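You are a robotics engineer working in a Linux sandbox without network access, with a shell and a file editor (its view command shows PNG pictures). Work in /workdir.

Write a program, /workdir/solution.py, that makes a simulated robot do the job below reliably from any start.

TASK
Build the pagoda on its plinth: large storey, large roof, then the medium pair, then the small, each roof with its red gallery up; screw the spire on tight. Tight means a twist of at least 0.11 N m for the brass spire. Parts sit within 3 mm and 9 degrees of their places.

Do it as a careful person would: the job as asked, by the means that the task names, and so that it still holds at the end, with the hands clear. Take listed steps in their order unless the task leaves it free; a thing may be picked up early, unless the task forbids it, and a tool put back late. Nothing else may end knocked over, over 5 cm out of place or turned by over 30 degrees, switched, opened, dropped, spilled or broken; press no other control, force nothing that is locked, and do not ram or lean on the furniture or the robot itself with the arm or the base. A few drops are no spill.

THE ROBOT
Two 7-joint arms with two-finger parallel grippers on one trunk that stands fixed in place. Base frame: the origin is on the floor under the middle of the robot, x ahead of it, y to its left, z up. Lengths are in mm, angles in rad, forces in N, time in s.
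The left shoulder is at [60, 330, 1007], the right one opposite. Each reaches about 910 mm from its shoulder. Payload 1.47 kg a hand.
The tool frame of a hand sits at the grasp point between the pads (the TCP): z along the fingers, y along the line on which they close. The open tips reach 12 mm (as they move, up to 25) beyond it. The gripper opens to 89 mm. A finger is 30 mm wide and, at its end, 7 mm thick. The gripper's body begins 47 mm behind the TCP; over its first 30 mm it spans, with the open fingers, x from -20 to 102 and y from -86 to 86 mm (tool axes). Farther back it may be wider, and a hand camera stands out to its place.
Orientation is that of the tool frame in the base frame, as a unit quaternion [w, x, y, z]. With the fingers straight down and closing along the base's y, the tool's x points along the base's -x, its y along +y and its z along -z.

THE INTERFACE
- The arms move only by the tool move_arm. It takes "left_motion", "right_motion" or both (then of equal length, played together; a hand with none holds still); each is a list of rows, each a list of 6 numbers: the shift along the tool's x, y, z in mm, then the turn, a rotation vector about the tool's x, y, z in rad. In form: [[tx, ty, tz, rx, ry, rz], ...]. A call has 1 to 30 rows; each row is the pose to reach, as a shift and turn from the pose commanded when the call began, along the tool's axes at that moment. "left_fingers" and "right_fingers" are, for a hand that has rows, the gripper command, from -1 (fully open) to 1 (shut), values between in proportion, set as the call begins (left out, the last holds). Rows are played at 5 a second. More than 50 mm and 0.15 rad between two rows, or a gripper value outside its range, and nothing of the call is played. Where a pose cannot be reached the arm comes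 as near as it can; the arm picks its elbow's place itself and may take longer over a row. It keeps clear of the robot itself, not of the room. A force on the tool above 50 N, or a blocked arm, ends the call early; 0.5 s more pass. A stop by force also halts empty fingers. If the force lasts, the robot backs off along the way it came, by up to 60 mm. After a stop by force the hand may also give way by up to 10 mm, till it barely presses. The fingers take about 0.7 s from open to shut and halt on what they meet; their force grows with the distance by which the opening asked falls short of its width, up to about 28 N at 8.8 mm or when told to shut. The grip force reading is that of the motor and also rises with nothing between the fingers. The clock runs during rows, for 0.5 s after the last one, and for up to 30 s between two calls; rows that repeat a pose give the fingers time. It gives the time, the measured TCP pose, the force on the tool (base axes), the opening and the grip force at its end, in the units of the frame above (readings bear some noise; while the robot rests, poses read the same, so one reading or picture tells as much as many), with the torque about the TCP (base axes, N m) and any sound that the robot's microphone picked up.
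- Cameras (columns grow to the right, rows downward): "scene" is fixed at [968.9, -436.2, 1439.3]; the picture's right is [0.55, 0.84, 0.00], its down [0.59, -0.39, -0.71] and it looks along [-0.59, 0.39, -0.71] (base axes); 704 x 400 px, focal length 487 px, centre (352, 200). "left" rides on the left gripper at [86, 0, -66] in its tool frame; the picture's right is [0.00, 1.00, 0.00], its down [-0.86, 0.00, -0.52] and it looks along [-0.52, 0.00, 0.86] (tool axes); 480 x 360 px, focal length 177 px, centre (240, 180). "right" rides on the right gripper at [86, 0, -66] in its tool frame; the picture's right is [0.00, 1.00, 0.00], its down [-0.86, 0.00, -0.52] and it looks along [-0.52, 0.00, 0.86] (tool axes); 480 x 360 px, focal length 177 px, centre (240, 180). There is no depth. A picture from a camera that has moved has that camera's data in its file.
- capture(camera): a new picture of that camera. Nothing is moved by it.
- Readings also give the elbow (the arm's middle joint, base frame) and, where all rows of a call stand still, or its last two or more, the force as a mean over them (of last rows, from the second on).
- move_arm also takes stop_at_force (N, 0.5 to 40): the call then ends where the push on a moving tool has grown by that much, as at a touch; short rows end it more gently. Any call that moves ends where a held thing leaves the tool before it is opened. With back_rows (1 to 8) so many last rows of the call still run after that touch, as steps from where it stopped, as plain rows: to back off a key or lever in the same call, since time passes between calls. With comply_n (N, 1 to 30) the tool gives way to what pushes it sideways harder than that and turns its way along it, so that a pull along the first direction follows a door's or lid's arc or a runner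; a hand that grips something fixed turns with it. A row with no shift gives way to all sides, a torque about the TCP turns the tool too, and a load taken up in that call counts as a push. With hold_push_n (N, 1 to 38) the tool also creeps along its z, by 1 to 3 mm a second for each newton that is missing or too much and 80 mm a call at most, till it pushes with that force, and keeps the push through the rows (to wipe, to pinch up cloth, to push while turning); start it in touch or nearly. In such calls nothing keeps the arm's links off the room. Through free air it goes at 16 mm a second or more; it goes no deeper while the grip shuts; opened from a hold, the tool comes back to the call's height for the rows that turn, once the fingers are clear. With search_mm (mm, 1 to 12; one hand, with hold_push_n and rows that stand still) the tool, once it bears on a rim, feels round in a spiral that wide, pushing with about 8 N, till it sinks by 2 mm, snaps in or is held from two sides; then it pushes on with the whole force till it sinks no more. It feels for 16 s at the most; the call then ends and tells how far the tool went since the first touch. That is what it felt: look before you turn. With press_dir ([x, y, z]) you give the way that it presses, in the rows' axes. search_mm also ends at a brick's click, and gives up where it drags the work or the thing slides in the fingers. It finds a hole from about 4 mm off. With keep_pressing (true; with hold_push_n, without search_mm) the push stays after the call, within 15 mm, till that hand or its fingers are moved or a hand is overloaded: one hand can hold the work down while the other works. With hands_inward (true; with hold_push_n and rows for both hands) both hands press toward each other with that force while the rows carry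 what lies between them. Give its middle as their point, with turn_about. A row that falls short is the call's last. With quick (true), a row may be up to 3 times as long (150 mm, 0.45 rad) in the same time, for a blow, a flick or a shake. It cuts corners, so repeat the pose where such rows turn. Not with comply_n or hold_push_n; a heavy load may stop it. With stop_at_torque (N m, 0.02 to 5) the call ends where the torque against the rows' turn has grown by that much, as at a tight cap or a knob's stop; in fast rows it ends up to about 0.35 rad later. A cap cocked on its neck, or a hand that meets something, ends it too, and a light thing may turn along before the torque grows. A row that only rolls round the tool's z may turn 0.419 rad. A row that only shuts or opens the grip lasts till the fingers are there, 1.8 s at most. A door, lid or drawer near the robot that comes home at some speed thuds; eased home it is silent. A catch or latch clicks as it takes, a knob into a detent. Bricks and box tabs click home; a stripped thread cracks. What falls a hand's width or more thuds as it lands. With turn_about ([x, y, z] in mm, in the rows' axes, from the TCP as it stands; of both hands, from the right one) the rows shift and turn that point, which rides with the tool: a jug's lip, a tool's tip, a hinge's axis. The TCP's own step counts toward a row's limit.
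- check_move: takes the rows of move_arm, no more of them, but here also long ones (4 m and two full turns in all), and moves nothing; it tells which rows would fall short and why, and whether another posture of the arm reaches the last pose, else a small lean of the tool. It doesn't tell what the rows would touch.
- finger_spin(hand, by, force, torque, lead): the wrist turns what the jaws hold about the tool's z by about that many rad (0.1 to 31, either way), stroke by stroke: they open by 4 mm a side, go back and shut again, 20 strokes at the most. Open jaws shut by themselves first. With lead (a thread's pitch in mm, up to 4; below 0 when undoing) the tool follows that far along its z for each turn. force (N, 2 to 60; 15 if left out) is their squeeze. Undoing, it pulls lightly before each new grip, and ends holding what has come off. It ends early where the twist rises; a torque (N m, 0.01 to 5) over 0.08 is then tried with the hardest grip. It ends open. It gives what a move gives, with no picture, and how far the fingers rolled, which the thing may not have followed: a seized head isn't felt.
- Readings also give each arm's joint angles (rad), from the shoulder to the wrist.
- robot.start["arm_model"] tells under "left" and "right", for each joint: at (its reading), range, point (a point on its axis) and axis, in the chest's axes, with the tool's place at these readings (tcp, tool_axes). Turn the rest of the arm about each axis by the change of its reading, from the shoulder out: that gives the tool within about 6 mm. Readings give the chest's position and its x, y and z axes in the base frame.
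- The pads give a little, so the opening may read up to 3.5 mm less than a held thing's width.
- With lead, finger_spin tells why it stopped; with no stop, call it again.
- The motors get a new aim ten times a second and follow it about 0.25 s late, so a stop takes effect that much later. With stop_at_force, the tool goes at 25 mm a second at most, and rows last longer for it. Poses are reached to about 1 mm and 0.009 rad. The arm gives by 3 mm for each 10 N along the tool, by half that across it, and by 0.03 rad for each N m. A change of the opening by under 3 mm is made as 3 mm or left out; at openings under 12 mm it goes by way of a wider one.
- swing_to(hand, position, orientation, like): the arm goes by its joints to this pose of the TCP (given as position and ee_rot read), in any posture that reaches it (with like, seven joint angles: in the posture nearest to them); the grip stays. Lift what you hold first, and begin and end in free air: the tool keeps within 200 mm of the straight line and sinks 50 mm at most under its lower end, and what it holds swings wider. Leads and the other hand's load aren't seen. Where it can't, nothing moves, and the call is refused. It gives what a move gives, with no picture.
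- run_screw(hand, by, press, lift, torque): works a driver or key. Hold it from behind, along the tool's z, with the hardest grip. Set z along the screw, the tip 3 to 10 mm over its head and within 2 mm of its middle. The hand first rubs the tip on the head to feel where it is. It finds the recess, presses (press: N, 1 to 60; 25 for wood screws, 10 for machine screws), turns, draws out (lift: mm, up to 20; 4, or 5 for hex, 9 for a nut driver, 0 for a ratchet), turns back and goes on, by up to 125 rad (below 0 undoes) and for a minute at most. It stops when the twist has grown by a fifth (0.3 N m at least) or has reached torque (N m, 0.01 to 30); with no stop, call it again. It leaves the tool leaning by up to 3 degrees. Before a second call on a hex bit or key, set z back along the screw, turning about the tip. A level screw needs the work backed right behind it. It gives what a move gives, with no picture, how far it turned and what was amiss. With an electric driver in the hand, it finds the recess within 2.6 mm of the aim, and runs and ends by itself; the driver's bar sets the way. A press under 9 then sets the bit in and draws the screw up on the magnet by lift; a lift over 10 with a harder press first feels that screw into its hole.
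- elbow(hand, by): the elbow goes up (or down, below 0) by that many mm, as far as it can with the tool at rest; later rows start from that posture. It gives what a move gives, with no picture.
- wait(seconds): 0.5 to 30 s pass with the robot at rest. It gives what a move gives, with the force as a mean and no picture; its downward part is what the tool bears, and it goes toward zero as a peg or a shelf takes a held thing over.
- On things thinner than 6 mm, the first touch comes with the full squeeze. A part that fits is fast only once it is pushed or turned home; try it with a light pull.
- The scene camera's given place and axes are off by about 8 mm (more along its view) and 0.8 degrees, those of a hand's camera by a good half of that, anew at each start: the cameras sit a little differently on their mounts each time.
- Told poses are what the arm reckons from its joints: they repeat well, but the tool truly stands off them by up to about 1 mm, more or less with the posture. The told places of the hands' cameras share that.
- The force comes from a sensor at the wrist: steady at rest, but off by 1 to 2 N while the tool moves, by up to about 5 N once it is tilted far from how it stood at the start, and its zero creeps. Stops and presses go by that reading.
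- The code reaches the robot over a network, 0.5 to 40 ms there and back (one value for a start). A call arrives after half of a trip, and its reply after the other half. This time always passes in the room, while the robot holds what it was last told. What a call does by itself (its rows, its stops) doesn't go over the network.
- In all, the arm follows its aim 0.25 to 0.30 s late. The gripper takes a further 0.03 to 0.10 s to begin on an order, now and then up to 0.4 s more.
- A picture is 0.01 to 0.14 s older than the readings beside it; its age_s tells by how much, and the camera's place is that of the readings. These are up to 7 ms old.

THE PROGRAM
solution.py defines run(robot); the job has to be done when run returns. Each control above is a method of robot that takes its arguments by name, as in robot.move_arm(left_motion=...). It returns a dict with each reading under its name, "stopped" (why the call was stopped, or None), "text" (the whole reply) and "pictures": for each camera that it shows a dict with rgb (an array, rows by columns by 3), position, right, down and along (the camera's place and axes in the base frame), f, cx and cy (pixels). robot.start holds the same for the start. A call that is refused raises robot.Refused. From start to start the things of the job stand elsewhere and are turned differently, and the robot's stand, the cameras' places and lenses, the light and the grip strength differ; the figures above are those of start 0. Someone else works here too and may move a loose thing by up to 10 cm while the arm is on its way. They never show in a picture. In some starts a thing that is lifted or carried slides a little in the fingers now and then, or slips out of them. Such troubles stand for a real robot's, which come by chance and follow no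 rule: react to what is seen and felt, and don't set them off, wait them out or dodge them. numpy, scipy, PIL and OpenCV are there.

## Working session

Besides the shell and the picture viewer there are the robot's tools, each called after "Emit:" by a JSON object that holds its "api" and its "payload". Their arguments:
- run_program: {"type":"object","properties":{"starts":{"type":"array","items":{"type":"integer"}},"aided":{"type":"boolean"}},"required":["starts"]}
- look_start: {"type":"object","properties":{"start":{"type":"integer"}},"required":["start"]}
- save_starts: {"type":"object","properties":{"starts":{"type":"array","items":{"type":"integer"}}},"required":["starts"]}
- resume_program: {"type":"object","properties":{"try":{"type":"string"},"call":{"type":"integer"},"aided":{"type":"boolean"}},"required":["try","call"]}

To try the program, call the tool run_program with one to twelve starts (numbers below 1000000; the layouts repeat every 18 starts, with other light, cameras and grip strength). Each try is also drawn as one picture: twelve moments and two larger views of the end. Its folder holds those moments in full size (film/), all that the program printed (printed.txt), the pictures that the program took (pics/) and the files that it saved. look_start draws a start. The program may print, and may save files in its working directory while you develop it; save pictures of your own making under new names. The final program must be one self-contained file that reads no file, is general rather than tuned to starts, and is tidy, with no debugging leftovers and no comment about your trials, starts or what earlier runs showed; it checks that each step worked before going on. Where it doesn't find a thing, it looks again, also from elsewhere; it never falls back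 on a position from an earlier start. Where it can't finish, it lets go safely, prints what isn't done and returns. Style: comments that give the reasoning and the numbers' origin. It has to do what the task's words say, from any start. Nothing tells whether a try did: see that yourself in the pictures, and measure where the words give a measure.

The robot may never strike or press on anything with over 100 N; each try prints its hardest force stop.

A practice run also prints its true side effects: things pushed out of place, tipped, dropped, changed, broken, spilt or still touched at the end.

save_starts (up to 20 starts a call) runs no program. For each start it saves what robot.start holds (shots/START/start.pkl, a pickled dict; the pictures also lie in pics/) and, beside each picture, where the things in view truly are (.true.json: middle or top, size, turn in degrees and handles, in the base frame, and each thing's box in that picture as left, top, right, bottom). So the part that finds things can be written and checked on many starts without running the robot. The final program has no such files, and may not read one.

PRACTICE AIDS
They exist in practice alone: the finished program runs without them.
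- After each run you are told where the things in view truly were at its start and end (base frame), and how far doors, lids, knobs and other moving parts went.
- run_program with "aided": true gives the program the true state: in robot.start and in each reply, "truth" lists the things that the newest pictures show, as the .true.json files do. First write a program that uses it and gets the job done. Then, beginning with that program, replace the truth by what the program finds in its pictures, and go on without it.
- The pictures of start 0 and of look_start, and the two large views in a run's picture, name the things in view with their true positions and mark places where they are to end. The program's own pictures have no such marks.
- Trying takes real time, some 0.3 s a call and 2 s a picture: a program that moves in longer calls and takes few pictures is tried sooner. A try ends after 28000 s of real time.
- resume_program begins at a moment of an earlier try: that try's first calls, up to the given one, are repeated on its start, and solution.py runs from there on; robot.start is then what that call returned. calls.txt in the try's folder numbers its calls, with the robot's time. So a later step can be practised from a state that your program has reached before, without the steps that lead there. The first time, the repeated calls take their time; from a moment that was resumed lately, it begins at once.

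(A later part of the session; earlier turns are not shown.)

Emit:
{"api": "run_program", "payload": {"starts": [3,6,7,10,11,12,14,15,16,17,18,23], "aided": true}}

```text
start 3: the program ran to its end; ended at 459 s after 298 calls; force stops 0; side effects: none; picture: runs/018_start3/film.png
truly, at the start (base frame, mm): pagoda plinth middle [582.0, -12.0, 853.0], turned -95.0 degrees; large pagoda storey middle [460.0, -108.0, 776.0], turned -98.0 degrees; large pagoda roof middle [543.0, 121.0, 772.0], turned 21.0 degrees; medium pagoda storey middle [486.0, 229.0, 774.0], turned -91.0 degrees; medium pagoda roof middle [562.0, -178.0, 772.0], turned 103.0 degrees; small pagoda storey middle [437.0, -197.0, 772.0], turned -30.0 degrees; small pagoda roof middle [471.0, -6.0, 772.0], turned -92.0 degrees; brass spire middle [558.0, 236.0, 769.0], turned -148.0 degrees; cassette middle [690.0, -210.0, 764.0], turned -82.0 degrees; new paperback middle [708.0, 92.0, 782.0], turned -97.0 degrees; cassette middle [695.0, -80.0, 764.0], turned -100.0 degrees; paperback book middle [705.0, 90.0, 768.0], turned -84.0 degrees; recipe card middle [695.0, 260.0, 761.0], turned -86.0 degrees; eject key middle [721.0, -434.0, 905.0], slid to -0.0 (shut 0.0, open 8.0); right bench drawer middle [589.0, 85.0, 645.0], slid to 0.0 (shut 0.0, open 320.0); cassette middle [780.0, -205.0, 764.0], turned -95.0 degrees
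truly, at the end (base frame, mm): pagoda plinth middle [583.0, -12.0, 853.0], turned -95.0 degrees; large pagoda roof middle [583.0, -12.0, 825.0], turned -5.0 degrees; medium pagoda roof middle [583.0, -12.0, 876.0], turned 86.0 degrees; small pagoda roof middle [583.0, -12.0, 924.0], turned -95.0 degrees; brass spire middle [583.0, -12.0, 971.0], turned 129.0 degrees; cassette middle [695.0, -80.0, 764.0], turned -100.0 degrees; new paperback middle [708.0, 92.0, 782.0], turned -97.0 degrees; cassette middle [690.0, -210.0, 764.0], turned -82.0 degrees; paperback book middle [705.0, 90.0, 768.0], turned -84.0 degrees; cassette middle [780.0, -205.0, 764.0], turned -95.0 degrees; right bench drawer middle [589.0, 85.0, 645.0], slid to 0.0 (shut 0.0, open 320.0); recipe card middle [695.0, 260.0, 761.0], turned -86.0 degrees; eject key middle [721.0, -434.0, 905.0], slid to -0.0 (shut 0.0, open 8.0); disc player middle [910.0, -30.0, 785.0], turned -90.0 degrees; rubber stamp middle [850.0, 160.0, 799.0], turned -90.0 degrees
truly, parts that move: eject key slides from 0 (shut) to 8 (open) mm: -0 at the start, -0 to -0 on the way, -0 at the end; right bench drawer slides from 0 (shut) to 320 (open) mm: 0 at the start, 0 to 0 on the way, 0 at the end; disc player open catch slides from 0 (shut) to 6 (open) mm: -0 at the start, -0 to -0 on the way, -0 at the end; disc player lid turns from 0 (shut) to 100 (open) degrees: 0.1 at the start, 0.1 to 0.1 on the way, 0.1 at the end; disc player play key slides from 0 (shut) to 2 (open) mm: -0 at the start, -0 to -0 on the way, -0 at the end; disc player skip key slides from 0 (shut) to 2 (open) mm: -0 at the start, -0 to -0 on the way, -0 at the end; radio volume dial turns from 0 (shut) to 270 (open) degrees: 0 at the start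, 0 to 0 on the way, 0 at the end; radio rewind key slides from 0 (shut) to 2 (open) mm: -0 at the start, -0 to -0 on the way, -0 at the end
The pagoda is built and its spire is tight.
calls 298 t 459.1 cpu 34 real 696

start 6: the program ran to its end; ended at 433 s after 274 calls; force stops 0; side effects: pagoda storey small on the floor; picture: runs/018_start6/film.png
truly, at the start (base frame, mm): pagoda plinth middle [470.0, -55.0, 853.0], turned -90.0 degrees; large pagoda storey middle [428.0, -153.0, 776.0], turned 1.0 degrees; large pagoda roof middle [467.0, 96.0, 772.0], turned -106.0 degrees; medium pagoda storey middle [350.0, 144.0, 774.0], turned -72.0 degrees; medium pagoda roof middle [481.0, -259.0, 772.0], turned -61.0 degrees; small pagoda storey middle [340.0, 50.0, 772.0], turned -86.0 degrees; small pagoda roof middle [343.0, -83.0, 772.0], turned 7.0 degrees; brass spire middle [290.0, 179.0, 768.0], turned -106.0 degrees; new paperback middle [608.0, 42.0, 782.0], turned -97.0 degrees; cassette middle [590.0, -260.0, 764.0], turned -82.0 degrees; paperback book middle [605.0, 40.0, 768.0], turned -84.0 degrees; cassette middle [595.0, -130.0, 764.0], turned -100.0 degrees; eject key middle [621.0, -484.0, 905.0], slid to -0.0 (shut 0.0, open 8.0); recipe card middle [595.0, 210.0, 761.0], turned -86.0 degrees
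truly, at the end (base frame, mm): pagoda plinth middle [470.0, -55.0, 853.0], turned -91.0 degrees; large pagoda roof middle [470.0, -55.0, 825.0], turned -90.0 degrees; medium pagoda roof middle [471.0, -55.0, 876.0], turned -91.0 degrees; small pagoda roof middle [470.0, -55.0, 899.0], turned -1.0 degrees; brass spire middle [290.0, 179.0, 768.0], turned -106.0 degrees; new paperback middle [608.0, 42.0, 782.0], turned -97.0 degrees; paperback book middle [605.0, 40.0, 768.0], turned -84.0 degrees; cassette middle [595.0, -130.0, 764.0], turned -100.0 degrees; disc player play key middle [725.0, -115.0, 801.0], slid to -0.0 (shut 0.0, open 2.0); disc player skip key middle [725.0, -144.0, 801.0], slid to -0.0 (shut 0.0, open 2.0); disc player open catch middle [750.0, -120.0, 807.0], slid to -0.0 (shut 0.0, open 6.0); cassette middle [590.0, -260.0, 764.0], turned -82.0 degrees; recipe card middle [595.0, 210.0, 761.0], turned -86.0 degrees; rubber stamp middle [750.0, 110.0, 799.0], turned -90.0 degrees; cassette middle [680.0, -255.0, 764.0], turned -95.0 degrees; disc player lid middle [829.0, -80.0, 813.0], turned to 0.1 degrees (shut 0.0, open 100.0)
truly, parts that move: eject key slides from 0 (shut) to 8 (open) mm: -0 at the start, -0 to -0 on the way, -0 at the end; disc player play key slides from 0 (shut) to 2 (open) mm: -0 at the start, -0 to -0 on the way, -0 at the end; disc player skip key slides from 0 (shut) to 2 (open) mm: -0 at the start, -0 to -0 on the way, -0 at the end; disc player open catch slides from 0 (shut) to 6 (open) mm: -0 at the start, -0 to -0 on the way, -0 at the end; right bench drawer slides from 0 (shut) to 320 (open) mm: 0 at the start, 0 to 0 on the way, -0 at the end; radio tuning dial turns from 0 (shut) to 280 (open) degrees: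 0 at the start, 0 to 0 on the way, 0 at the end; radio rewind key slides from 0 (shut) to 2 (open) mm: -0 at the start, -0 to -0 on the way, -0 at the end; cassette tray slides from 0 (shut) to 86 (open) mm: 0.3 at the start, 0.3 to 0.3 on the way, 0.3 at the end
 82  125   SLID medium storey [-2.45  0.01 -3.46 -0.06  1.26  0.02]
130  198 TROUBLE a move was stopped in row 12 (left hand): the held thing left the tool; the commanded pose is now the measured on
156  239 TROUBLE the right camera could not be calibrated
176  268 TROUBLE the right camera could not be calibrated
198  302 TROUBLE the right camera could not be calibrated
219  336 TROUBLE the right camera could not be calibrated
253  395   SLID small roof [-1.53 -0.27 -2.64 -0.03  4.2   0.08]
261  409 TROUBLE the small roof is not where it should be
272  420 RELAY
273  420 TROUBLE the small roof lies so that it can't be gripped
Not done, as the small roof lies so that it can't be gripped. Still to be fitted: small roof, spire
calls 274 t 433.1 cpu 90 real 534

start 7: the program ran to its end; ended at 504 s after 367 calls; force stops 0; side effects: none; picture: runs/018_start7/film.png
truly, at the start (base frame, mm): pagoda plinth middle [574.0, -100.0, 853.0], turned -72.0 degrees; large pagoda storey middle [439.0, -145.0, 776.0], turned 83.0 degrees; large pagoda roof middle [539.0, 225.0, 772.0], turned 29.0 degrees; medium pagoda storey middle [597.0, 108.0, 774.0], turned 59.0 degrees; medium pagoda roof middle [571.0, -272.0, 772.0], turned 17.0 degrees; small pagoda storey middle [461.0, -224.0, 772.0], turned 129.0 degrees; small pagoda roof middle [450.0, 0.0, 772.0], turned -85.0 degrees; brass spire middle [525.0, 72.0, 769.0], turned 174.0 degrees; cassette middle [690.0, -260.0, 764.0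], turned -82.0 degrees; cassette middle [695.0, -130.0, 764.0], turned -100.0 degrees; eject key middle [721.0, -484.0, 905.0], slid to -0.0 (shut 0.0, open 8.0)
truly, at the end (base frame, mm): pagoda plinth middle [576.0, -103.0, 853.0], turned -85.0 degrees; large pagoda roof middle [576.0, -103.0, 825.0], turned 5.0 degrees; medium pagoda storey middle [576.0, -103.0, 851.0], turned 5.0 degrees; medium pagoda roof middle [576.0, -103.0, 876.0], turned 5.0 degrees; small pagoda roof middle [576.0, -103.0, 924.0], turned -85.0 degrees; brass spire middle [576.0, -103.0, 971.0], turned 23.0 degrees; cassette middle [695.0, -130.0, 764.0], turned -100.0 degrees; new paperback middle [708.0, 42.0, 782.0], turned -97.0 degrees; paperback book middle [705.0, 40.0, 768.0], turned -84.0 degrees; cassette middle [690.0, -260.0, 764.0], turned -82.0 degrees; disc player play key middle [825.0, -115.0, 801.0], slid to -0.0 (shut 0.0, open 2.0); disc player skip key middle [825.0, -144.0, 801.0], slid to -0.0 (shut 0.0, open 2.0); disc player open catch middle [850.0, -120.0, 807.0], slid to -0.0 (shut 0.0, open 6.0); cassette middle [780.0, -255.0, 764.0], turned -95.0 degrees; recipe card middle [695.0, 210.0, 761.0], turned -86.0 degrees; rubber stamp middle [850.0, 110.0, 799.0], turned -90.0 degrees
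truly, parts that move: eject key slides from 0 (shut) to 8 (open) mm: -0 at the start, -0 to -0 on the way, -0 at the end; disc player skip key slides from 0 (shut) to 2 (open) mm: -0 at the start, -0 to -0 on the way, -0 at the end; disc player open catch slides from 0 (shut) to 6 (open) mm: -0 at the start, -0 to -0 on the way, -0 at the end; right bench drawer slides from 0 (shut) to 320 (open) mm: 0 at the start, 0 to 0 on the way, 0 at the end; disc player play key slides from 0 (shut) to 2 (open) mm: -0 at the start, -0 to -0 on the way, -0 at the end; disc player lid turns from 0 (shut) to 100 (open) degrees: 0.1 at the start, 0.1 to 0.1 on the way, 0.1 at the end; cassette tray slides from 0 (shut) to 86 (open) mm: 0.3 at the start, 0.3 to 0.3 on the way, 0.3 at the end; radio rewind key slides from 0 (shut) to 2 (open) mm: -0 at the start, -0 to -0 on the way, -0 at the end
 32   42   SLID large storey [-0.75 -0.05 -3.61  0.04  0.45  0.02]
 56   81   SLID large roof [-1.62 -0.22 -1.85 -0.06  3.36 -0.01]
 78  117   SLID medium storey [-1.1   0.06 -3.72 -0.    2.06 -0.02]
141  207   SLID small storey [-1.33 -0.39 -3.07  0.03  2.36 -0.03]
The pagoda is built and its spire is tight.
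calls 367 t 504.2 cpu 36 real 860

start 10: the program ran to its end; ended at 509 s after 350 calls; force stops 0; side effects: none; picture: runs/018_start10/film.png
truly, at the start (base frame, mm): pagoda plinth middle [510.0, -49.0, 853.0], turned -82.0 degrees; large pagoda storey middle [370.0, -120.0, 776.0], turned -95.0 degrees; large pagoda roof middle [512.0, 73.0, 772.0], turned -94.0 degrees; medium pagoda storey middle [400.0, 118.0, 774.0], turned -58.0 degrees; medium pagoda roof middle [414.0, -227.0, 772.0], turned -179.0 degrees; small pagoda storey middle [544.0, -248.0, 772.0], turned 57.0 degrees; small pagoda roof middle [396.0, -22.0, 772.0], turned 108.0 degrees; brass spire middle [507.0, 175.0, 769.0], turned 112.0 degrees; cassette middle [640.0, -260.0, 764.0], turned -82.0 degrees; cassette middle [645.0, -130.0, 764.0], turned -100.0 degrees; recipe card middle [645.0, 210.0, 761.0], turned -86.0 degrees; new paperback middle [658.0, 42.0, 782.0], turned -97.0 degrees; paperback book middle [655.0, 40.0, 768.0], turned -84.0 degrees; eject key middle [671.0, -484.0, 905.0], slid to -0.0 (shut 0.0, open 8.0); fabric mist bottle middle [560.0, -554.0, 1191.0], turned -100.0 degrees; cassette middle [730.0, -255.0, 764.0], turned -95.0 degrees
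truly, at the end (base frame, mm): pagoda plinth middle [510.0, -49.0, 853.0], turned -87.0 degrees; large pagoda roof middle [511.0, -49.0, 825.0], turned -86.0 degrees; medium pagoda roof middle [510.0, -49.0, 876.0], turned -175.0 degrees; small pagoda roof middle [511.0, -49.0, 924.0], turned 93.0 degrees; brass spire middle [510.0, -49.0, 971.0], turned 116.0 degrees; cassette middle [645.0, -130.0, 764.0], turned -100.0 degrees; new paperback middle [658.0, 42.0, 782.0], turned -97.0 degrees; paperback book middle [655.0, 40.0, 768.0], turned -84.0 degrees; fabric mist bottle middle [560.0, -554.0, 1191.0], turned -100.0 degrees; cassette middle [640.0, -260.0, 764.0], turned -82.0 degrees; disc player play key middle [775.0, -115.0, 801.0], slid to -0.0 (shut 0.0, open 2.0); right bench drawer middle [539.0, 35.0, 645.0], slid to 0.0 (shut 0.0, open 320.0); cassette middle [730.0, -255.0, 764.0], turned -95.0 degrees; recipe card middle [645.0, 210.0, 761.0], turned -86.0 degrees; rubber stamp middle [800.0, 110.0, 799.0], turned -90.0 degrees
truly, parts that move: eject key slides from 0 (shut) to 8 (open) mm: -0 at the start, -0 to -0 on the way, -0 at the end; disc player play key slides from 0 (shut) to 2 (open) mm: -0 at the start, -0 to -0 on the way, -0 at the end; disc player open catch slides from 0 (shut) to 6 (open) mm: -0 at the start, -0 to -0 on the way, -0 at the end; disc player skip key slides from 0 (shut) to 2 (open) mm: -0 at the start, -0 to -0 on the way, -0 at the end; right bench drawer slides from 0 (shut) to 320 (open) mm: 0 at the start, 0 to 0 on the way, 0 at the end; radio rewind key slides from 0 (shut) to 2 (open) mm: -0 at the start, -0 to -0 on the way, -0 at the end; radio volume dial turns from 0 (shut) to 270 (open) degrees: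 0 at the start, 0 to 0 on the way, 0 at the end
The pagoda is built and its spire is tight.
calls 350 t 509.2 cpu 35 real 789

start 11: the program ran to its end; ended at 543 s after 372 calls; force stops 0; side effects: none; picture: runs/018_start11/film.png
truly, at the start (base frame, mm): pagoda plinth middle [640.0, 62.0, 853.0], turned 84.0 degrees; large pagoda storey middle [567.0, -54.0, 776.0], turned -7.0 degrees; large pagoda roof middle [608.0, 185.0, 772.0], turned 100.0 degrees; medium pagoda storey middle [538.0, 296.0, 774.0], turned -6.0 degrees; medium pagoda roof middle [659.0, -61.0, 772.0], turned -102.0 degrees; small pagoda storey middle [533.0, -143.0, 772.0], turned -154.0 degrees; small pagoda roof middle [529.0, 47.0, 772.0], turned -30.0 degrees; brass spire middle [504.0, 210.0, 769.0], turned 174.0 degrees; cassette middle [790.0, -160.0, 764.0], turned -82.0 degrees
truly, at the end (base frame, mm): pagoda plinth middle [639.0, 61.0, 853.0], turned 61.0 degrees; large pagoda roof middle [639.0, 62.0, 825.0], turned 64.0 degrees; medium pagoda roof middle [639.0, 61.0, 876.0], turned -117.0 degrees; small pagoda roof middle [639.0, 61.0, 924.0], turned -117.0 degrees; brass spire middle [639.0, 61.0, 971.0], turned 101.0 degrees; cassette middle [795.0, -30.0, 764.0], turned -100.0 degrees; new paperback middle [808.0, 142.0, 782.0], turned -97.0 degrees; paperback book middle [805.0, 140.0, 768.0], turned -84.0 degrees; cassette middle [790.0, -160.0, 764.0], turned -82.0 degrees; right bench drawer middle [689.0, 135.0, 645.0], slid to 0.0 (shut 0.0, open 320.0); cassette middle [880.0, -155.0, 764.0], turned -95.0 degrees; recipe card middle [795.0, 310.0, 761.0], turned -86.0 degrees
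truly, parts that move: eject key slides from 0 (shut) to 8 (open) mm: -0 at the start, -0 to -0 on the way, -0 at the end; right bench drawer slides from 0 (shut) to 320 (open) mm: 0 at the start, 0 to 0 on the way, 0 at the end; disc player open catch slides from 0 (shut) to 6 (open) mm: -0 at the start, -0 to -0 on the way, -0 at the end; disc player play key slides from 0 (shut) to 2 (open) mm: -0 at the start, -0 to -0 on the way, -0 at the end; disc player skip key slides from 0 (shut) to 2 (open) mm: -0 at the start, -0 to -0 on the way, -0 at the end; cassette tray slides from 0 (shut) to 86 (open) mm: 0.3 at the start, 0.3 to 0.3 on the way, 0.3 at the end; radio rewind key slides from 0 (shut) to 2 (open) mm: -0 at the start, -0 to -0 on the way, -0 at the end; radio play key slides from 0 (shut) to 2 (open) mm: -0 at the start, -0 to -0 on the way, -0 at the end
 94  149 TROUBLE the medium roof is not where it should be
The pagoda is built and its spire is tight.
calls 372 t 543.4 cpu 43 real 851

start 12: the program ran to its end; ended at 515 s after 340 calls; force stops 0; side effects: none; picture: runs/018_start12/film.png
truly, at the start (base frame, mm): pagoda plinth middle [577.0, 120.0, 853.0], turned 87.0 degrees; large pagoda storey middle [492.0, -133.0, 776.0], turned -98.0 degrees; large pagoda roof middle [560.0, 262.0, 772.0], turned -76.0 degrees; medium pagoda storey middle [432.0, 7.0, 774.0], turned 106.0 degrees; medium pagoda roof middle [531.0, -16.0, 772.0], turned 125.0 degrees; small pagoda storey middle [594.0, -120.0, 772.0], turned -54.0 degrees; small pagoda roof middle [484.0, 392.0, 772.0], turned -125.0 degrees; brass spire middle [442.0, 152.0, 769.0], turned -20.0 degrees; recipe card middle [695.0, 360.0, 761.0],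 turned -86.0 degrees; new paperback middle [708.0, 192.0, 782.0], turned -97.0 degrees; paperback book middle [705.0, 190.0, 768.0], turned -84.0 degrees
truly, at the end (base frame, mm): pagoda plinth middle [575.0, 118.0, 853.0], turned 84.0 degrees; large pagoda storey middle [576.0, 117.0, 798.0], turned -96.0 degrees; large pagoda roof middle [575.0, 117.0, 825.0], turned -96.0 degrees; medium pagoda storey middle [575.0, 117.0, 851.0], turned 85.0 degrees; medium pagoda roof middle [575.0, 117.0, 876.0], turned 84.0 degrees; small pagoda storey middle [575.0, 118.0, 900.0], turned -95.0 degrees; small pagoda roof middle [576.0, 118.0, 924.0], turned -96.0 degrees; brass spire middle [575.0, 118.0, 971.0], turned 12.0 degrees; new paperback middle [708.0, 192.0, 782.0], turned -97.0 degrees; paperback book middle [705.0, 190.0, 768.0], turned -84.0 degrees; cassette middle [695.0, 20.0, 764.0], turned -100.0 degrees; recipe card middle [695.0, 360.0, 761.0], turned -86.0 degrees; right bench drawer middle [589.0, 185.0, 645.0], slid to 0.0 (shut 0.0, open 320.0); disc player play key middle [825.0, 35.0, 801.0], slid to -0.0 (shut 0.0, open 2.0); disc player skip key middle [825.0, 6.0, 801.0], slid to -0.0 (shut 0.0, open 2.0); rubber stamp middle [850.0, 260.0, 799.0], turned -90.0 degrees
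truly, parts that move: disc player play key slides from 0 (shut) to 2 (open) mm: -0 at the start, -0 to -0 on the way, -0 at the end; disc player skip key slides from 0 (shut) to 2 (open) mm: -0 at the start, -0 to -0 on the way, -0 at the end; disc player open catch slides from 0 (shut) to 6 (open) mm: -0 at the start, -0 to -0 on the way, -0 at the end; right bench drawer slides from 0 (shut) to 320 (open) mm: 0 at the start, 0 to 0 on the way, 0 at the end; eject key slides from 0 (shut) to 8 (open) mm: -0 at the start, -0 to -0 on the way, -0 at the end; radio rewind key slides from 0 (shut) to 2 (open) mm: -0 at the start, -0 to -0 on the way, -0 at the end; radio volume dial turns from 0 (shut) to 270 (open) degrees: 0 at the start, 0 to 0 on the way, 0 at the end; radio play key slides from 0 (shut) to 2 (open) mm: -0 at the start, -0 to -0 on the way, -0 at the end
116  181 TROUBLE the small storey is not where it should be
The pagoda is built and its spire is tight.
calls 340 t 514.6 cpu 45 real 825

start 14: the program ran to its end; ended at 528 s after 349 calls; force stops 0; side effects: none; picture: runs/018_start14/film.png
truly, at the start (base frame, mm): pagoda plinth middle [623.0, 217.0, 853.0], turned -90.0 degrees; large pagoda storey middle [501.0, 182.0, 776.0], turned 2.0 degrees; large pagoda roof middle [614.0, 376.0, 772.0], turned 173.0 degrees; medium pagoda storey middle [526.0, 261.0, 774.0], turned 145.0 degrees; medium pagoda roof middle [617.0, -38.0, 772.0], turned -114.0 degrees; small pagoda storey middle [569.0, 109.0, 772.0], turned 18.0 degrees; small pagoda roof middle [577.0, -143.0, 772.0], turned -86.0 degrees; brass spire middle [444.0, 306.0, 769.0], turned -32.0 degrees; cassette middle [740.0, -110.0, 764.0],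 turned -82.0 degrees; cassette middle [745.0, 20.0, 764.0], turned -100.0 degrees; fabric mist bottle middle [660.0, -404.0, 1191.0], turned -100.0 degrees; eject key middle [771.0, -334.0, 905.0], slid to -0.0 (shut 0.0, open 8.0)
truly, at the end (base frame, mm): pagoda plinth middle [620.0, 217.0, 853.0], turned 165.0 degrees; large pagoda roof middle [621.0, 217.0, 825.0], turned 75.0 degrees; medium pagoda roof middle [621.0, 217.0, 876.0], turned 165.0 degrees; small pagoda roof middle [620.0, 217.0, 924.0], turned 165.0 degrees; brass spire middle [620.0, 217.0, 971.0], turned -97.0 degrees; new paperback middle [758.0, 192.0, 782.0], turned -97.0 degrees; paperback book middle [755.0, 190.0, 768.0], turned -84.0 degrees; recipe card middle [745.0, 360.0, 761.0], turned -86.0 degrees; right bench drawer middle [639.0, 185.0, 645.0], slid to 0.0 (shut 0.0, open 320.0); cassette middle [745.0, 20.0, 764.0], turned -100.0 degrees; recipe card middle [845.0, 375.0, 761.0], turned -93.0 degrees; rubber stamp middle [900.0, 260.0, 799.0], turned -90.0 degrees; fabric mist bottle middle [660.0, -404.0, 1191.0], turned -100.0 degrees
truly, parts that move: eject key slides from 0 (shut) to 8 (open) mm: -0 at the start, -0 to -0 on the way, -0 at the end; right bench drawer slides from 0 (shut) to 320 (open) mm: 0 at the start, 0 to 0 on the way, 0 at the end; disc player open catch slides from 0 (shut) to 6 (open) mm: -0 at the start, -0 to -0 on the way, -0 at the end; disc player play key slides from 0 (shut) to 2 (open) mm: -0 at the start, -0 to -0 on the way, -0 at the end; disc player skip key slides from 0 (shut) to 2 (open) mm: -0 at the start, -0 to -0 on the way, -0 at the end; radio play key slides from 0 (shut) to 2 (open) mm: -0 at the start, -0 to -0 on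 the way, -0 at the end; cassette tray slides from 0 (shut) to 86 (open) mm: 0.3 at the start, 0.3 to 0.3 on the way, 0.3 at the end; radio power key slides from 0 (shut) to 2 (open) mm: -0 at the start, -0 to -0 on the way, -0 at the end
The pagoda is built and its spire is tight.
calls 349 t 527.5 cpu 35 real 851

start 15: the program ran to its end; ended at 797 s after 433 calls; force stops 0; side effects: none; picture: runs/018_start15/film.png
truly, at the start (base frame, mm): pagoda plinth middle [535.0, 64.0, 853.0], turned -96.0 degrees; large pagoda storey middle [563.0, -168.0, 776.0], turned 51.0 degrees; large pagoda roof middle [561.0, 227.0, 772.0], turned -58.0 degrees; medium pagoda storey middle [436.0, -36.0, 774.0], turned 10.0 degrees; medium pagoda roof middle [530.0, -50.0, 772.0], turned -96.0 degrees; small pagoda storey middle [452.0, -190.0, 772.0], turned 175.0 degrees; small pagoda roof middle [425.0, 137.0, 772.0], turned -178.0 degrees; brass spire middle [403.0, 363.0, 769.0], turned 128.0 degrees; cassette middle [695.0, -30.0, 764.0], turned -100.0 degrees; cassette middle [690.0, -160.0, 764.0], turned -82.0 degrees; radio volume dial middle [758.0, -385.0, 1027.0], turned to 0.0 degrees (shut 0.0, open 270.0); radio rewind key middle [748.0, -392.0, 970.0], slid to -0.0 (shut 0.0, open 2.0); eject key middle [721.0, -384.0, 905.0], slid to -0.0 (shut 0.0, open 8.0); new paperback middle [708.0, 142.0, 782.0], turned -97.0 degrees; cassette middle [780.0, -155.0, 764.0], turned -95.0 degrees; radio play key middle [790.0, -392.0, 970.0], slid to -0.0 (shut 0.0, open 2.0)
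truly, at the end (base frame, mm): pagoda plinth middle [535.0, 64.0, 853.0], turned -96.0 degrees; large pagoda roof middle [535.0, 64.0, 825.0], turned -96.0 degrees; medium pagoda roof middle [535.0, 64.0, 848.0], turned -97.0 degrees; small pagoda storey middle [452.0, -190.0, 772.0], turned 175.0 degrees; small pagoda roof middle [425.0, 137.0, 772.0], turned -178.0 degrees; brass spire middle [403.0, 363.0, 769.0], turned 128.0 degrees; recipe card middle [695.0, 310.0, 761.0], turned -86.0 degrees
truly, parts that move: radio volume dial turns from 0 (shut) to 270 (open) degrees: 0 at the start, 0 to 0 on the way, 0 at the end; radio rewind key slides from 0 (shut) to 2 (open) mm: -0 at the start, -0 to -0 on the way, -0 at the end; eject key slides from 0 (shut) to 8 (open) mm: -0 at the start, -0 to -0 on the way, -0 at the end; radio play key slides from 0 (shut) to 2 (open) mm: -0 at the start, -0 to -0 on the way, -0 at the end; disc player open catch slides from 0 (shut) to 6 (open) mm: -0 at the start, -0 to -0 on the way, -0 at the end; right bench drawer slides from 0 (shut) to 320 (open) mm: 0 at the start, 0 to 0 on the way, 0 at the end; disc player play key slides from 0 (shut) to 2 (open) mm: -0 at the start, -0 to -0 on the way, -0 at the end; disc player skip key slides from 0 (shut) to 2 (open) mm: -0 at the start, -0 to -0 on the way, -0 at the end
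 27   38 TROUBLE a move was stopped in row 6 (left hand): the held thing left the tool; the commanded pose is now the measured one
 52   78   SLID large storey [  3.9    0.16   5.8    0.2  -13.35  -0.1 ]
 63  101   SLID large storey [  3.62  -0.06   6.     0.29 -13.31  -0.14]
 70  117 TROUBLE a move was stopped in row 2 (left hand): the force on the tool changed by as much as was asked; the commanded pos
115  184 TROUBLE a move was stopped in row 5 (left hand): the held thing left the tool; the commanded pose is now the measured one
171  289 TROUBLE the medium storey is not to be found
205  347 TROUBLE the medium roof is not where it should be
264  465 TROUBLE the medium roof is not to be found
318  567 TROUBLE the medium roof is not to be found
374  680 TROUBLE the medium roof is not to be found
432  793 TROUBLE the medium roof is not to be found
Not done, as the medium roof is not to be found. Still to be fitted: medium roof, small storey, small roof, spire
calls 433 t 796.7 cpu 277 real 1089

start 16: the program ran to its end; ended at 562 s after 370 calls; force stops 0; side effects: none; picture: runs/018_start16/film.png
truly, at the start (base frame, mm): pagoda plinth middle [559.0, 119.0, 853.0], turned -85.0 degrees; large pagoda storey middle [445.0, -2.0, 776.0], turned 31.0 degrees; large pagoda roof middle [517.0, 237.0, 772.0], turned -2.0 degrees; medium pagoda storey middle [586.0, 402.0, 774.0], turned -164.0 degrees; medium pagoda roof middle [535.0, -107.0, 772.0], turned -81.0 degrees; small pagoda storey middle [438.0, -128.0, 772.0], turned -90.0 degrees; small pagoda roof middle [448.0, 107.0, 772.0], turned -41.0 degrees; brass spire middle [592.0, -1.0, 769.0], turned -176.0 degrees; cassette middle [690.0, -110.0, 764.0], turned -82.0 degrees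; cassette middle [695.0, 20.0, 764.0], turned -100.0 degrees; eject key middle [721.0, -334.0, 905.0], slid to -0.0 (shut 0.0, open 8.0); radio volume dial middle [758.0, -335.0, 1027.0], turned to 0.0 degrees (shut 0.0, open 270.0); radio rewind key middle [748.0, -342.0, 970.0], slid to -0.0 (shut 0.0, open 2.0); cassette middle [780.0, -105.0, 764.0], turned -95.0 degrees; radio play key middle [790.0, -342.0, 970.0], slid to -0.0 (shut 0.0, open 2.0); radio tuning dial middle [822.0, -335.0, 1027.0], turned to 0.0 degrees (shut 0.0, open 280.0)
truly, at the end (base frame, mm): pagoda plinth middle [563.0, 117.0, 853.0], turned -88.0 degrees; large pagoda storey middle [563.0, 117.0, 798.0], turned 2.0 degrees; large pagoda roof middle [563.0, 117.0, 825.0], turned 2.0 degrees; medium pagoda storey middle [563.0, 117.0, 851.0], turned -179.0 degrees; medium pagoda roof middle [563.0, 117.0, 876.0], turned -88.0 degrees; small pagoda storey middle [563.0, 117.0, 900.0], turned -88.0 degrees; small pagoda roof middle [563.0, 117.0, 924.0], turned -89.0 degrees; brass spire middle [563.0, 117.0, 971.0], turned 114.0 degrees; new paperback middle [708.0, 192.0, 782.0], turned -97.0 degrees; paperback book middle [705.0, 190.0, 768.0], turned -84.0 degrees; cassette middle [695.0, 20.0, 764.0], turned -100.0 degrees; recipe card middle [695.0, 360.0, 761.0], turned -86.0 degrees; right bench drawer middle [589.0, 185.0, 645.0], slid to 0.0 (shut 0.0, open 320.0); disc player play key middle [825.0, 35.0, 801.0], slid to -0.0 (shut 0.0, open 2.0); cassette middle [690.0, -110.0, 764.0], turned -82.0 degrees; disc player skip key middle [825.0, 6.0, 801.0], slid to -0.0 (shut 0.0, open 2.0)
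truly, parts that move: eject key slides from 0 (shut) to 8 (open) mm: -0 at the start, -0 to -0 on the way, -0 at the end; radio volume dial turns from 0 (shut) to 270 (open) degrees: 0 at the start, 0 to 0 on the way, 0 at the end; radio rewind key slides from 0 (shut) to 2 (open) mm: -0 at the start, -0 to -0 on the way, -0 at the end; radio play key slides from 0 (shut) to 2 (open) mm: -0 at the start, -0 to -0 on the way, -0 at the end; radio tuning dial turns from 0 (shut) to 280 (open) degrees: 0 at the start, 0 to 0 on the way, 0 at the end; disc player play key slides from 0 (shut) to 2 (open) mm: -0 at the start, -0 to -0 on the way, -0 at the end; disc player skip key slides from 0 (shut) to 2 (open) mm: -0 at the start, -0 to -0 on the way, -0 at the end; disc player open catch slides from 0 (shut) to 6 (open) mm: -0 at the start, -0 to -0 on the way, -0 at the end
 71  112 TROUBLE the medium storey is not where it should be
145  234   SLID medium roof [ 0.29 -0.58 -2.71 -0.03  1.69 -0.18]
217  340   SLID spire [ 2.59  0.03  0.89 -0.11  0.1  -0.  ]
The pagoda is built and its spire is tight.
calls 370 t 561.6 cpu 42 real 850

start 17: the program ran to its end; ended at 482 s after 316 calls; force stops 0; side effects: none; picture: runs/018_start17/film.png
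truly, at the start (base frame, mm): pagoda plinth middle [580.0, 23.0, 853.0], turned -88.0 degrees; large pagoda storey middle [578.0, -184.0, 776.0], turned 0.0 degrees; large pagoda roof middle [580.0, 170.0, 772.0], turned -89.0 degrees; medium pagoda storey middle [547.0, 348.0, 774.0], turned -170.0 degrees; medium pagoda roof middle [559.0, -92.0, 772.0], turned -91.0 degrees; small pagoda storey middle [465.0, -168.0, 772.0], turned -54.0 degrees; small pagoda roof middle [464.0, -74.0, 772.0], turned 81.0 degrees; brass spire middle [451.0, 101.0, 769.0], turned 72.0 degrees; fabric mist bottle middle [610.0, -454.0, 1191.0], turned -100.0 degrees; cassette middle [690.0, -160.0, 764.0], turned -82.0 degrees; radio volume dial middle [758.0, -385.0, 1027.0], turned to 0.0 degrees (shut 0.0, open 270.0); eject key middle [721.0, -384.0, 905.0], slid to -0.0 (shut 0.0, open 8.0); radio rewind key middle [748.0, -392.0, 970.0], slid to -0.0 (shut 0.0, open 2.0); cassette middle [695.0, -30.0, 764.0], turned -100.0 degrees; radio play key middle [790.0, -392.0, 970.0], slid to -0.0 (shut 0.0, open 2.0); boxed cassette middle [676.0, -502.0, 1179.0], turned 180.0 degrees
truly, at the end (base frame, mm): pagoda plinth middle [577.0, 23.0, 853.0], turned -91.0 degrees; large pagoda roof middle [578.0, 23.0, 825.0], turned -91.0 degrees; medium pagoda roof middle [578.0, 23.0, 876.0], turned -91.0 degrees; small pagoda roof middle [578.0, 23.0, 924.0], turned 89.0 degrees; brass spire middle [577.0, 23.0, 971.0], turned 108.0 degrees; new paperback middle [708.0, 142.0, 782.0], turned -97.0 degrees; paperback book middle [705.0, 140.0, 768.0], turned -84.0 degrees; cassette middle [695.0, -30.0, 764.0], turned -100.0 degrees; disc player play key middle [825.0, -15.0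, 801.0], slid to -0.0 (shut 0.0, open 2.0); recipe card middle [695.0, 310.0, 761.0], turned -86.0 degrees; disc player skip key middle [825.0, -44.0, 801.0], slid to -0.0 (shut 0.0, open 2.0); disc player open catch middle [850.0, -20.0, 807.0], slid to -0.0 (shut 0.0, open 6.0); right bench drawer middle [589.0, 135.0, 645.0], slid to 0.0 (shut 0.0, open 320.0); cassette middle [690.0, -160.0, 764.0], turned -82.0 degrees; rubber stamp middle [850.0, 210.0, 799.0], turned -90.0 degrees; fabric mist bottle middle [610.0, -454.0, 1191.0], turned -100.0 degrees
truly, parts that move: radio volume dial turns from 0 (shut) to 270 (open) degrees: 0 at the start, 0 to 0 on the way, 0 at the end; eject key slides from 0 (shut) to 8 (open) mm: -0 at the start, -0 to -0 on the way, -0 at the end; radio rewind key slides from 0 (shut) to 2 (open) mm: -0 at the start, -0 to -0 on the way, -0 at the end; radio play key slides from 0 (shut) to 2 (open) mm: -0 at the start, -0 to -0 on the way, -0 at the end; disc player play key slides from 0 (shut) to 2 (open) mm: -0 at the start, -0 to -0 on the way, -0 at the end; disc player skip key slides from 0 (shut) to 2 (open) mm: -0 at the start, -0 to -0 on the way, -0 at the end; disc player open catch slides from 0 (shut) to 6 (open) mm: -0 at the start, -0 to -0 on the way, -0 at the end; radio tuning dial turns from 0 (shut) to 280 (open) degrees: 0 at the start, 0 to 0 on the way, 0 at the end
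The pagoda is built and its spire is tight.
calls 316 t 481.9 cpu 31 real 720

start 18: the program ran to its end; ended at 520 s after 348 calls; force stops 0; side effects: none; picture: runs/018_start18/film.png
truly, at the start (base frame, mm): pagoda plinth middle [603.0, -128.0, 853.0], turned -83.0 degrees; large pagoda storey middle [603.0, -324.0, 776.0], turned -166.0 degrees; large pagoda roof middle [611.0, 12.0, 772.0], turned -87.0 degrees; medium pagoda storey middle [481.0, 41.0, 774.0], turned -8.0 degrees; medium pagoda roof middle [620.0, -235.0, 772.0], turned -90.0 degrees; small pagoda storey middle [498.0, -287.0, 772.0], turned 117.0 degrees; small pagoda roof middle [495.0, -86.0, 772.0], turned -96.0 degrees; brass spire middle [603.0, 120.0, 769.0], turned -79.0 degrees
truly, at the end (base frame, mm): pagoda plinth middle [602.0, -129.0, 853.0], turned -92.0 degrees; large pagoda roof middle [603.0, -130.0, 825.0], turned -92.0 degrees; medium pagoda roof middle [603.0, -130.0, 876.0], turned -92.0 degrees; small pagoda roof middle [603.0, -130.0, 924.0], turned 178.0 degrees; brass spire middle [602.0, -129.0, 971.0], turned -29.0 degrees; cassette middle [745.0, -180.0, 764.0], turned -100.0 degrees; cassette middle [740.0, -310.0, 764.0], turned -82.0 degrees; new paperback middle [758.0, -8.0, 782.0], turned -97.0 degrees; paperback book middle [755.0, -10.0, 768.0], turned -84.0 degrees; disc player skip key middle [875.0, -194.0, 801.0], slid to -0.0 (shut 0.0, open 2.0); disc player play key middle [875.0, -165.0, 801.0], slid to -0.0 (shut 0.0, open 2.0); cassette middle [830.0, -305.0, 764.0], turned -95.0 degrees; disc player open catch middle [900.0, -170.0, 807.0], slid to -0.0 (shut 0.0, open 6.0); eject key middle [771.0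, -534.0, 905.0], slid to -0.0 (shut 0.0, open 8.0); radio rewind key middle [798.0, -542.0, 970.0], slid to -0.0 (shut 0.0, open 2.0); radio volume dial middle [808.0, -535.0, 1027.0], turned to 0.0 degrees (shut 0.0, open 270.0)
truly, parts that move: right bench drawer slides from 0 (shut) to 320 (open) mm: 0 at the start, 0 to 0 on the way, 0 at the end; disc player open catch slides from 0 (shut) to 6 (open) mm: -0 at the start, -0 to -0 on the way, -0 at the end; disc player play key slides from 0 (shut) to 2 (open) mm: -0 at the start, -0 to -0 on the way, -0 at the end; disc player skip key slides from 0 (shut) to 2 (open) mm: -0 at the start, -0 to -0 on the way, -0 at the end; eject key slides from 0 (shut) to 8 (open) mm: -0 at the start, -0 to -0 on the way, -0 at the end; radio rewind key slides from 0 (shut) to 2 (open) mm: -0 at the start, -0 to -0 on the way, -0 at the end; cassette tray slides from 0 (shut) to 86 (open) mm: 0.3 at the start, 0.3 to 0.3 on the way, 0.3 at the end; disc player lid turns from 0 (shut) to 100 (open) degrees: 0.1 at the start, 0.1 to 0.1 on the way, 0.1 at the end
 44   66   SLID large storey [-1.98  0.43 -0.5  -0.14  1.84 -0.  ]
 92  141   SLID medium storey [-1.99  0.5   0.11 -0.07 -0.14  0.01]
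140  214   SLID small storey [-2.53  0.3  -0.1  -0.05 -0.08  0.01]
The pagoda is built and its spire is tight.
calls 348 t 519.8 cpu 43 real 788

start 23: the program ran to its end; ended at 567 s after 399 calls; force stops 0; side effects: none; picture: runs/018_start23/film.png
truly, at the start (base frame, mm): pagoda plinth middle [578.0, 150.0, 853.0], turned 2.0 degrees; large pagoda storey middle [556.0, 42.0, 776.0], turned -41.0 degrees; large pagoda roof middle [453.0, 185.0, 772.0], turned -169.0 degrees; medium pagoda storey middle [592.0, 275.0, 774.0], turned -158.0 degrees; medium pagoda roof middle [576.0, -76.0, 772.0], turned -179.0 degrees; small pagoda storey middle [462.0, 87.0, 772.0], turned -2.0 degrees; small pagoda roof middle [544.0, 374.0, 772.0], turned 174.0 degrees; brass spire middle [390.0, 310.0, 769.0], turned -155.0 degrees; recipe card middle [695.0, 360.0, 761.0], turned -86.0 degrees; fabric mist bottle middle [610.0, -404.0, 1191.0], turned -100.0 degrees; cassette middle [690.0, -110.0, 764.0], turned -82.0 degrees; cassette middle [695.0, 20.0, 764.0], turned -100.0 degrees
truly, at the end (base frame, mm): pagoda plinth middle [579.0, 151.0, 853.0], turned -25.0 degrees; large pagoda roof middle [579.0, 151.0, 825.0], turned 154.0 degrees; medium pagoda roof middle [579.0, 151.0, 876.0], turned 155.0 degrees; small pagoda roof middle [579.0, 151.0, 924.0], turned 155.0 degrees; brass spire middle [579.0, 151.0, 971.0], turned 107.0 degrees; new paperback middle [708.0, 192.0, 782.0], turned -97.0 degrees; paperback book middle [705.0, 190.0, 768.0], turned -84.0 degrees; cassette middle [695.0, 20.0, 764.0], turned -100.0 degrees; right bench drawer middle [589.0, 185.0, 645.0], slid to 0.0 (shut 0.0, open 320.0); cassette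 middle [690.0, -110.0, 764.0], turned -82.0 degrees; disc player play key middle [825.0, 35.0, 801.0], slid to -0.0 (shut 0.0, open 2.0); recipe card middle [695.0, 360.0, 761.0], turned -86.0 degrees; fabric mist bottle middle [610.0, -404.0, 1191.0], turned -100.0 degrees; cassette middle [780.0, -105.0, 764.0], turned -95.0 degrees; rubber stamp middle [850.0, 260.0, 799.0], turned -90.0 degrees; recipe card middle [795.0, 375.0, 761.0], turned -93.0 degrees
truly, parts that move: right bench drawer slides from 0 (shut) to 320 (open) mm: 0 at the start, 0 to 0 on the way, 0 at the end; disc player play key slides from 0 (shut) to 2 (open) mm: -0 at the start, -0 to -0 on the way, -0 at the end; disc player skip key slides from 0 (shut) to 2 (open) mm: -0 at the start, -0 to -0 on the way, -0 at the end; disc player open catch slides from 0 (shut) to 6 (open) mm: -0 at the start, -0 to -0 on the way, -0 at the end; eject key slides from 0 (shut) to 8 (open) mm: -0 at the start, -0 to -0 on the way, -0 at the end
 78  121   SLID medium storey [-1.93  0.23 -0.56 -0.14 -0.35  0.05]
 95  149 TROUBLE the medium roof is not where it should be
162  248 TROUBLE a move was stopped in row 10 (left hand): the held thing left the tool; the commanded pose is now the measured on
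187  289   SLID small roof [-0.91  0.05 -1.99 -0.12  2.37 -0.02]
The pagoda is built and its spire is tight.
calls 399 t 567.0 cpu 53 real 931
```

```bash
cd /workdir; ls -la runs/018_start{6,15,23,14}/ | grep -v "^total\|^d.*\.$"; for s in 6 15 23; do echo == $s; grep -A9 -B1 "> move_arm.*held thing" runs/018_start$s/log.txt | cut -c1-260; done
```

```text
runs/018_start14/:
-rw-r--r--  1 agent agent     6988 Jan  1  1970 calls.txt
drwxr-xr-x  2 agent agent     4096 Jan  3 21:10 film
-rw-r--r--  1 agent agent  1659430 Jan  1  1970 film.png
-rw-r--r--  1 agent agent    13216 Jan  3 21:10 log.txt
-rw-r--r--  1 agent agent 37779556 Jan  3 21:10 notes.pkl
drwxr-xr-x  2 agent agent     4096 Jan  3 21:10 pics
-rw-r--r--  1 agent agent       78 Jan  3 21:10 printed.txt
-rw-r--r--  1 agent agent    77813 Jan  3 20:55 solution.py
-rw-r--r--  1 agent agent    13765 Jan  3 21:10 states.pkl

runs/018_start15/:
-rw-r--r--  1 agent agent     8759 Jan  1  1970 calls.txt
drwxr-xr-x  2 agent agent     4096 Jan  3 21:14 film
-rw-r--r--  1 agent agent  1671765 Jan  1  1970 film.png
-rw-r--r--  1 agent agent    17974 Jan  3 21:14 log.txt
-rw-r--r--  1 agent agent 65004742 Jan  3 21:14 notes.pkl
drwxr-xr-x  2 agent agent    12288 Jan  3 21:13 pics
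-rw-r--r--  1 agent agent     1010 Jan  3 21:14 printed.txt
-rw-r--r--  1 agent agent    77813 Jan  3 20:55 solution.py
-rw-r--r--  1 agent agent     9099 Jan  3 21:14 states.pkl

runs/018_start23/:
-rw-r--r--  1 agent agent     8064 Jan  1  1970 calls.txt
drwxr-xr-x  2 agent agent     4096 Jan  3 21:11 film
-rw-r--r--  1 agent agent  1628431 Jan  1  1970 film.png
-rw-r--r--  1 agent agent    14725 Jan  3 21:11 log.txt
-rw-r--r--  1 agent agent 42607631 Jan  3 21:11 notes.pkl
drwxr-xr-x  2 agent agent     4096 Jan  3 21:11 pics
-rw-r--r--  1 agent agent      401 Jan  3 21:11 printed.txt
-rw-r--r--  1 agent agent    77813 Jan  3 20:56 solution.py
-rw-r--r--  1 agent agent    13765 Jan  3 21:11 states.pkl

runs/018_start6/:
-rw-r--r--  1 agent agent     5496 Jan  1  1970 calls.txt
drwxr-xr-x  2 agent agent     4096 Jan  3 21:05 film
-rw-r--r--  1 agent agent  1685716 Jan  1  1970 film.png
-rw-r--r--  1 agent agent    11391 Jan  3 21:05 log.txt
-rw-r--r--  1 agent agent 48395446 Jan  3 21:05 notes.pkl
drwxr-xr-x  2 agent agent     4096 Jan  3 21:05 pics
-rw-r--r--  1 agent agent      768 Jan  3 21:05 printed.txt
-rw-r--r--  1 agent agent    77813 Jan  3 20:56 solution.py
-rw-r--r--  1 agent agent    11687 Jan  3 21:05 states.pkl
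== 6
127  192   grip 35.9 28.6 off [ 0.31 -0.7   0.57 -0.11  0.08  0.24]
129  196      > move_arm heard: thud | stopped in row 12 (left hand): the held thing left the tool; the commanded pose is now the measured one
129  196   give up 0.0 100 207
130  198      > move_arm heard: thud, thud, thud, thud
130  198 TROUBLE a move was stopped in row 12 (left hand): the held thing left the tool; the commanded pose is now the measured one
132  201   plan left 25 0.55 [ 1.22  0.17 -0.51  1.68  0.09  1.32  0.52]
140  208   saw plinth [0.67 0.6  0.66 0.65] res [0.27 0.31 0.24 0.32] moved [ 0.1 -0.2 -0.4] [-0.1  0.2  0.4] err [ 0.4  0.3 -0.9]
140  208   on post? small storey 0.51/1.0 [9. 2. 2.] n 0.18/1.0 [10. 22. -2.] n 0.54/0.9 [ 3.  5. -2.] n 0.38/0.8 [  1. -14. -14.] n
140  208   find small storey [0.44 0.33](array([ 589., -227.]), np.float64(1.0)) small roof [1.72 0.18](array([343., -83.]), np.float64(1.0)) spire [0.83 0.22](array([289., 180.]), np.float64(-0.2))
140  208   plan left 17 0.16 [ 0.21 -0.97 -0.51  2.34 -0.42  1.7   2.65]
144  223   plan right 31 0.53 [ 0.21  0.23  0.08  1.65 -0.24  1.3  -1.36]
== 15
 24   34   grip 52.1 27.6 off [-0.42  0.08  0.25 -0.37 -0.31 -0.24]
 26   36      > move_arm stopped in row 6 (left hand): the held thing left the tool; the commanded pose is now the measured one
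 26   36   give up 0.0 233 200
 27   38 TROUBLE a move was stopped in row 6 (left hand): the held thing left the tool; the commanded pose is now the measured one
 29   40   plan left 5 0.3 [-0.07  0.49  0.83  1.36 -0.36  1.44 -2.57]
 38   49   saw plinth [0.69 0.61 0.67 0.7 ] res [0.34 0.22 0.29 0.22] moved [-0.2 -0.2 -0. ] [0.1 0.  0. ] err [ 0.4  0.3 -0.5]
 38   49   on post? large storey 0.09/0.8 [ 6.  3. -1.] n 0.16/0.9 [-4. -3. -2.] n 0.10/0.9 [-1. -2.  1.] Y 0.17/1.0 [2. 0. 2.] Y
 38   49   find large storey [0.86 0.35](array([639., -65.]), np.float64(1.0)) large roof [1.75 0.22](array([562., 227.]), np.float64(1.0)) medium storey [1.39 0.6 ](array([437., -35.]), np.float64(1.0)) medium roof [1.96 0.54](array([529., -50.]), np.float64(
 38   49   plan left 12 0.64 [ 0.63  0.47  0.11  1.47 -0.61  0.88 -2.01]
 42   67   saw large storey [0.39] res [0.43] moved [-1.2  0.3 -1. ] [-0.  -0.2 -1.2] err [-2.  -0.1 -7. ]
 44   68   saw large storey [0.45] res [0.47] moved [1.3 0.1 1.9] [ 0.  -0.1 -0.4] err [-0.7  0.1 -4.1]
--
112  179   grip 43.9 27.9 off [-0.47  0.01 -0.11 -0.54 -0.05 -0.05]
114  182      > move_arm heard: thud | stopped in row 5 (left hand): the held thing left the tool; the commanded pose is now the measured one
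114  182   give up 0.0 139 170
115  184 TROUBLE a move was stopped in row 5 (left hand): the held thing left the tool; the commanded pose is now the measured one
117  186   plan left 25 0.34 [ 0.53  0.09 -0.04  1.75  0.    1.3   0.31]
126  196   saw plinth [0.71 0.58 0.61 0.63] res [0.2  0.37 0.25 0.27] moved [0.8 0.2 0.2] [-0.  -0.2 -0. ] err [ 0.7  0.2 -0.3]
126  196   on post? medium storey 0.56/0.9 [ 5.  1. -4.] n 0.29/0.8 [  6.   7. -17.] n 0.55/1.0 [ 3.  3. -5.] n 0.41/0.9 [12.  0. -7.] n
126  196   find medium storey [0.45 0.44]MISSING medium roof [1.7  0.35](array([531., -50.]), np.float64(1.0)) small storey [1.73 0.43](array([ 453., -189.]), np.float64(1.0)) small roof [1.74 0.59](array([426., 137.]), np.float64(1.0)) spire [0.34 0.24]MISSIN
126  196   plan left 25 0.49 [ 1.07  0.02 -0.31  1.84  0.01  1.28  0.59]
134  214   find medium storey [0.6  0.44]MISSING medium roof [2.12 0.14](array([530., -50.]), np.float64(1.0)) small storey [1.95 0.67](array([ 452., -189.]), np.float64(1.0)) small roof [0.92 0.73](array([426., 137.]), np.float64(1.0)) spire [0.58 0.18](array
134  214   plan left 5 0.5 [ 0.21  0.68  0.75  1.05 -0.44  1.56 -2.47]
== 23
159  243   grip 27.9 28.1 off [-0.1  -0.37 -0.27  0.19  0.02 -0.42]
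161  246      > move_arm heard: thud | stopped in row 10 (left hand): the held thing left the tool; the commanded pose is now the measured one
161  246   give up 0.0 100 206
162  248 TROUBLE a move was stopped in row 10 (left hand): the held thing left the tool; the commanded pose is now the measured one
164  251   plan left 5 0.49 [-0.29  0.54  0.94  1.35 -0.43  1.47 -2.7 ]
173  261   saw plinth [0.65 0.66 0.71 0.59] res [0.3  0.32 0.28 0.37] moved [ 0.1  0.3 -0.2] [ 0.  -0.1  0.1] err [-0.4 -0.3 -0.7]
173  261   on post? small roof 0.18/1.0 [-1. -0. -6.] Y 0.31/0.5 [  4.  -9. -45.] n 0.37/1.0 [ -1. -11.   5.] n 0.20/0.9 [ 11. -15.  -4.] n
173  261   find small roof [2.19 0.65](array([574., 294.]), np.float64(1.0)) spire [1.37 0.19](array([390., 310.]), np.float64(-0.2))
173  261   plan left 15 0.33 [-0.11  0.14 -0.06  1.82  0.55  1.29  1.29]
177  279   saw small roof [0.82] res [0.15] moved [ 0.7  0.3 -0.4] [0.  0.1 0.4] err [ 0.2  0.  -0.9]
179  280   saw small roof [0.74] res [0.18] moved [ 0.   0.1 -0.1] [-0.   0.1 -0.3] err [ 0.3  0.1 -0.6]
```

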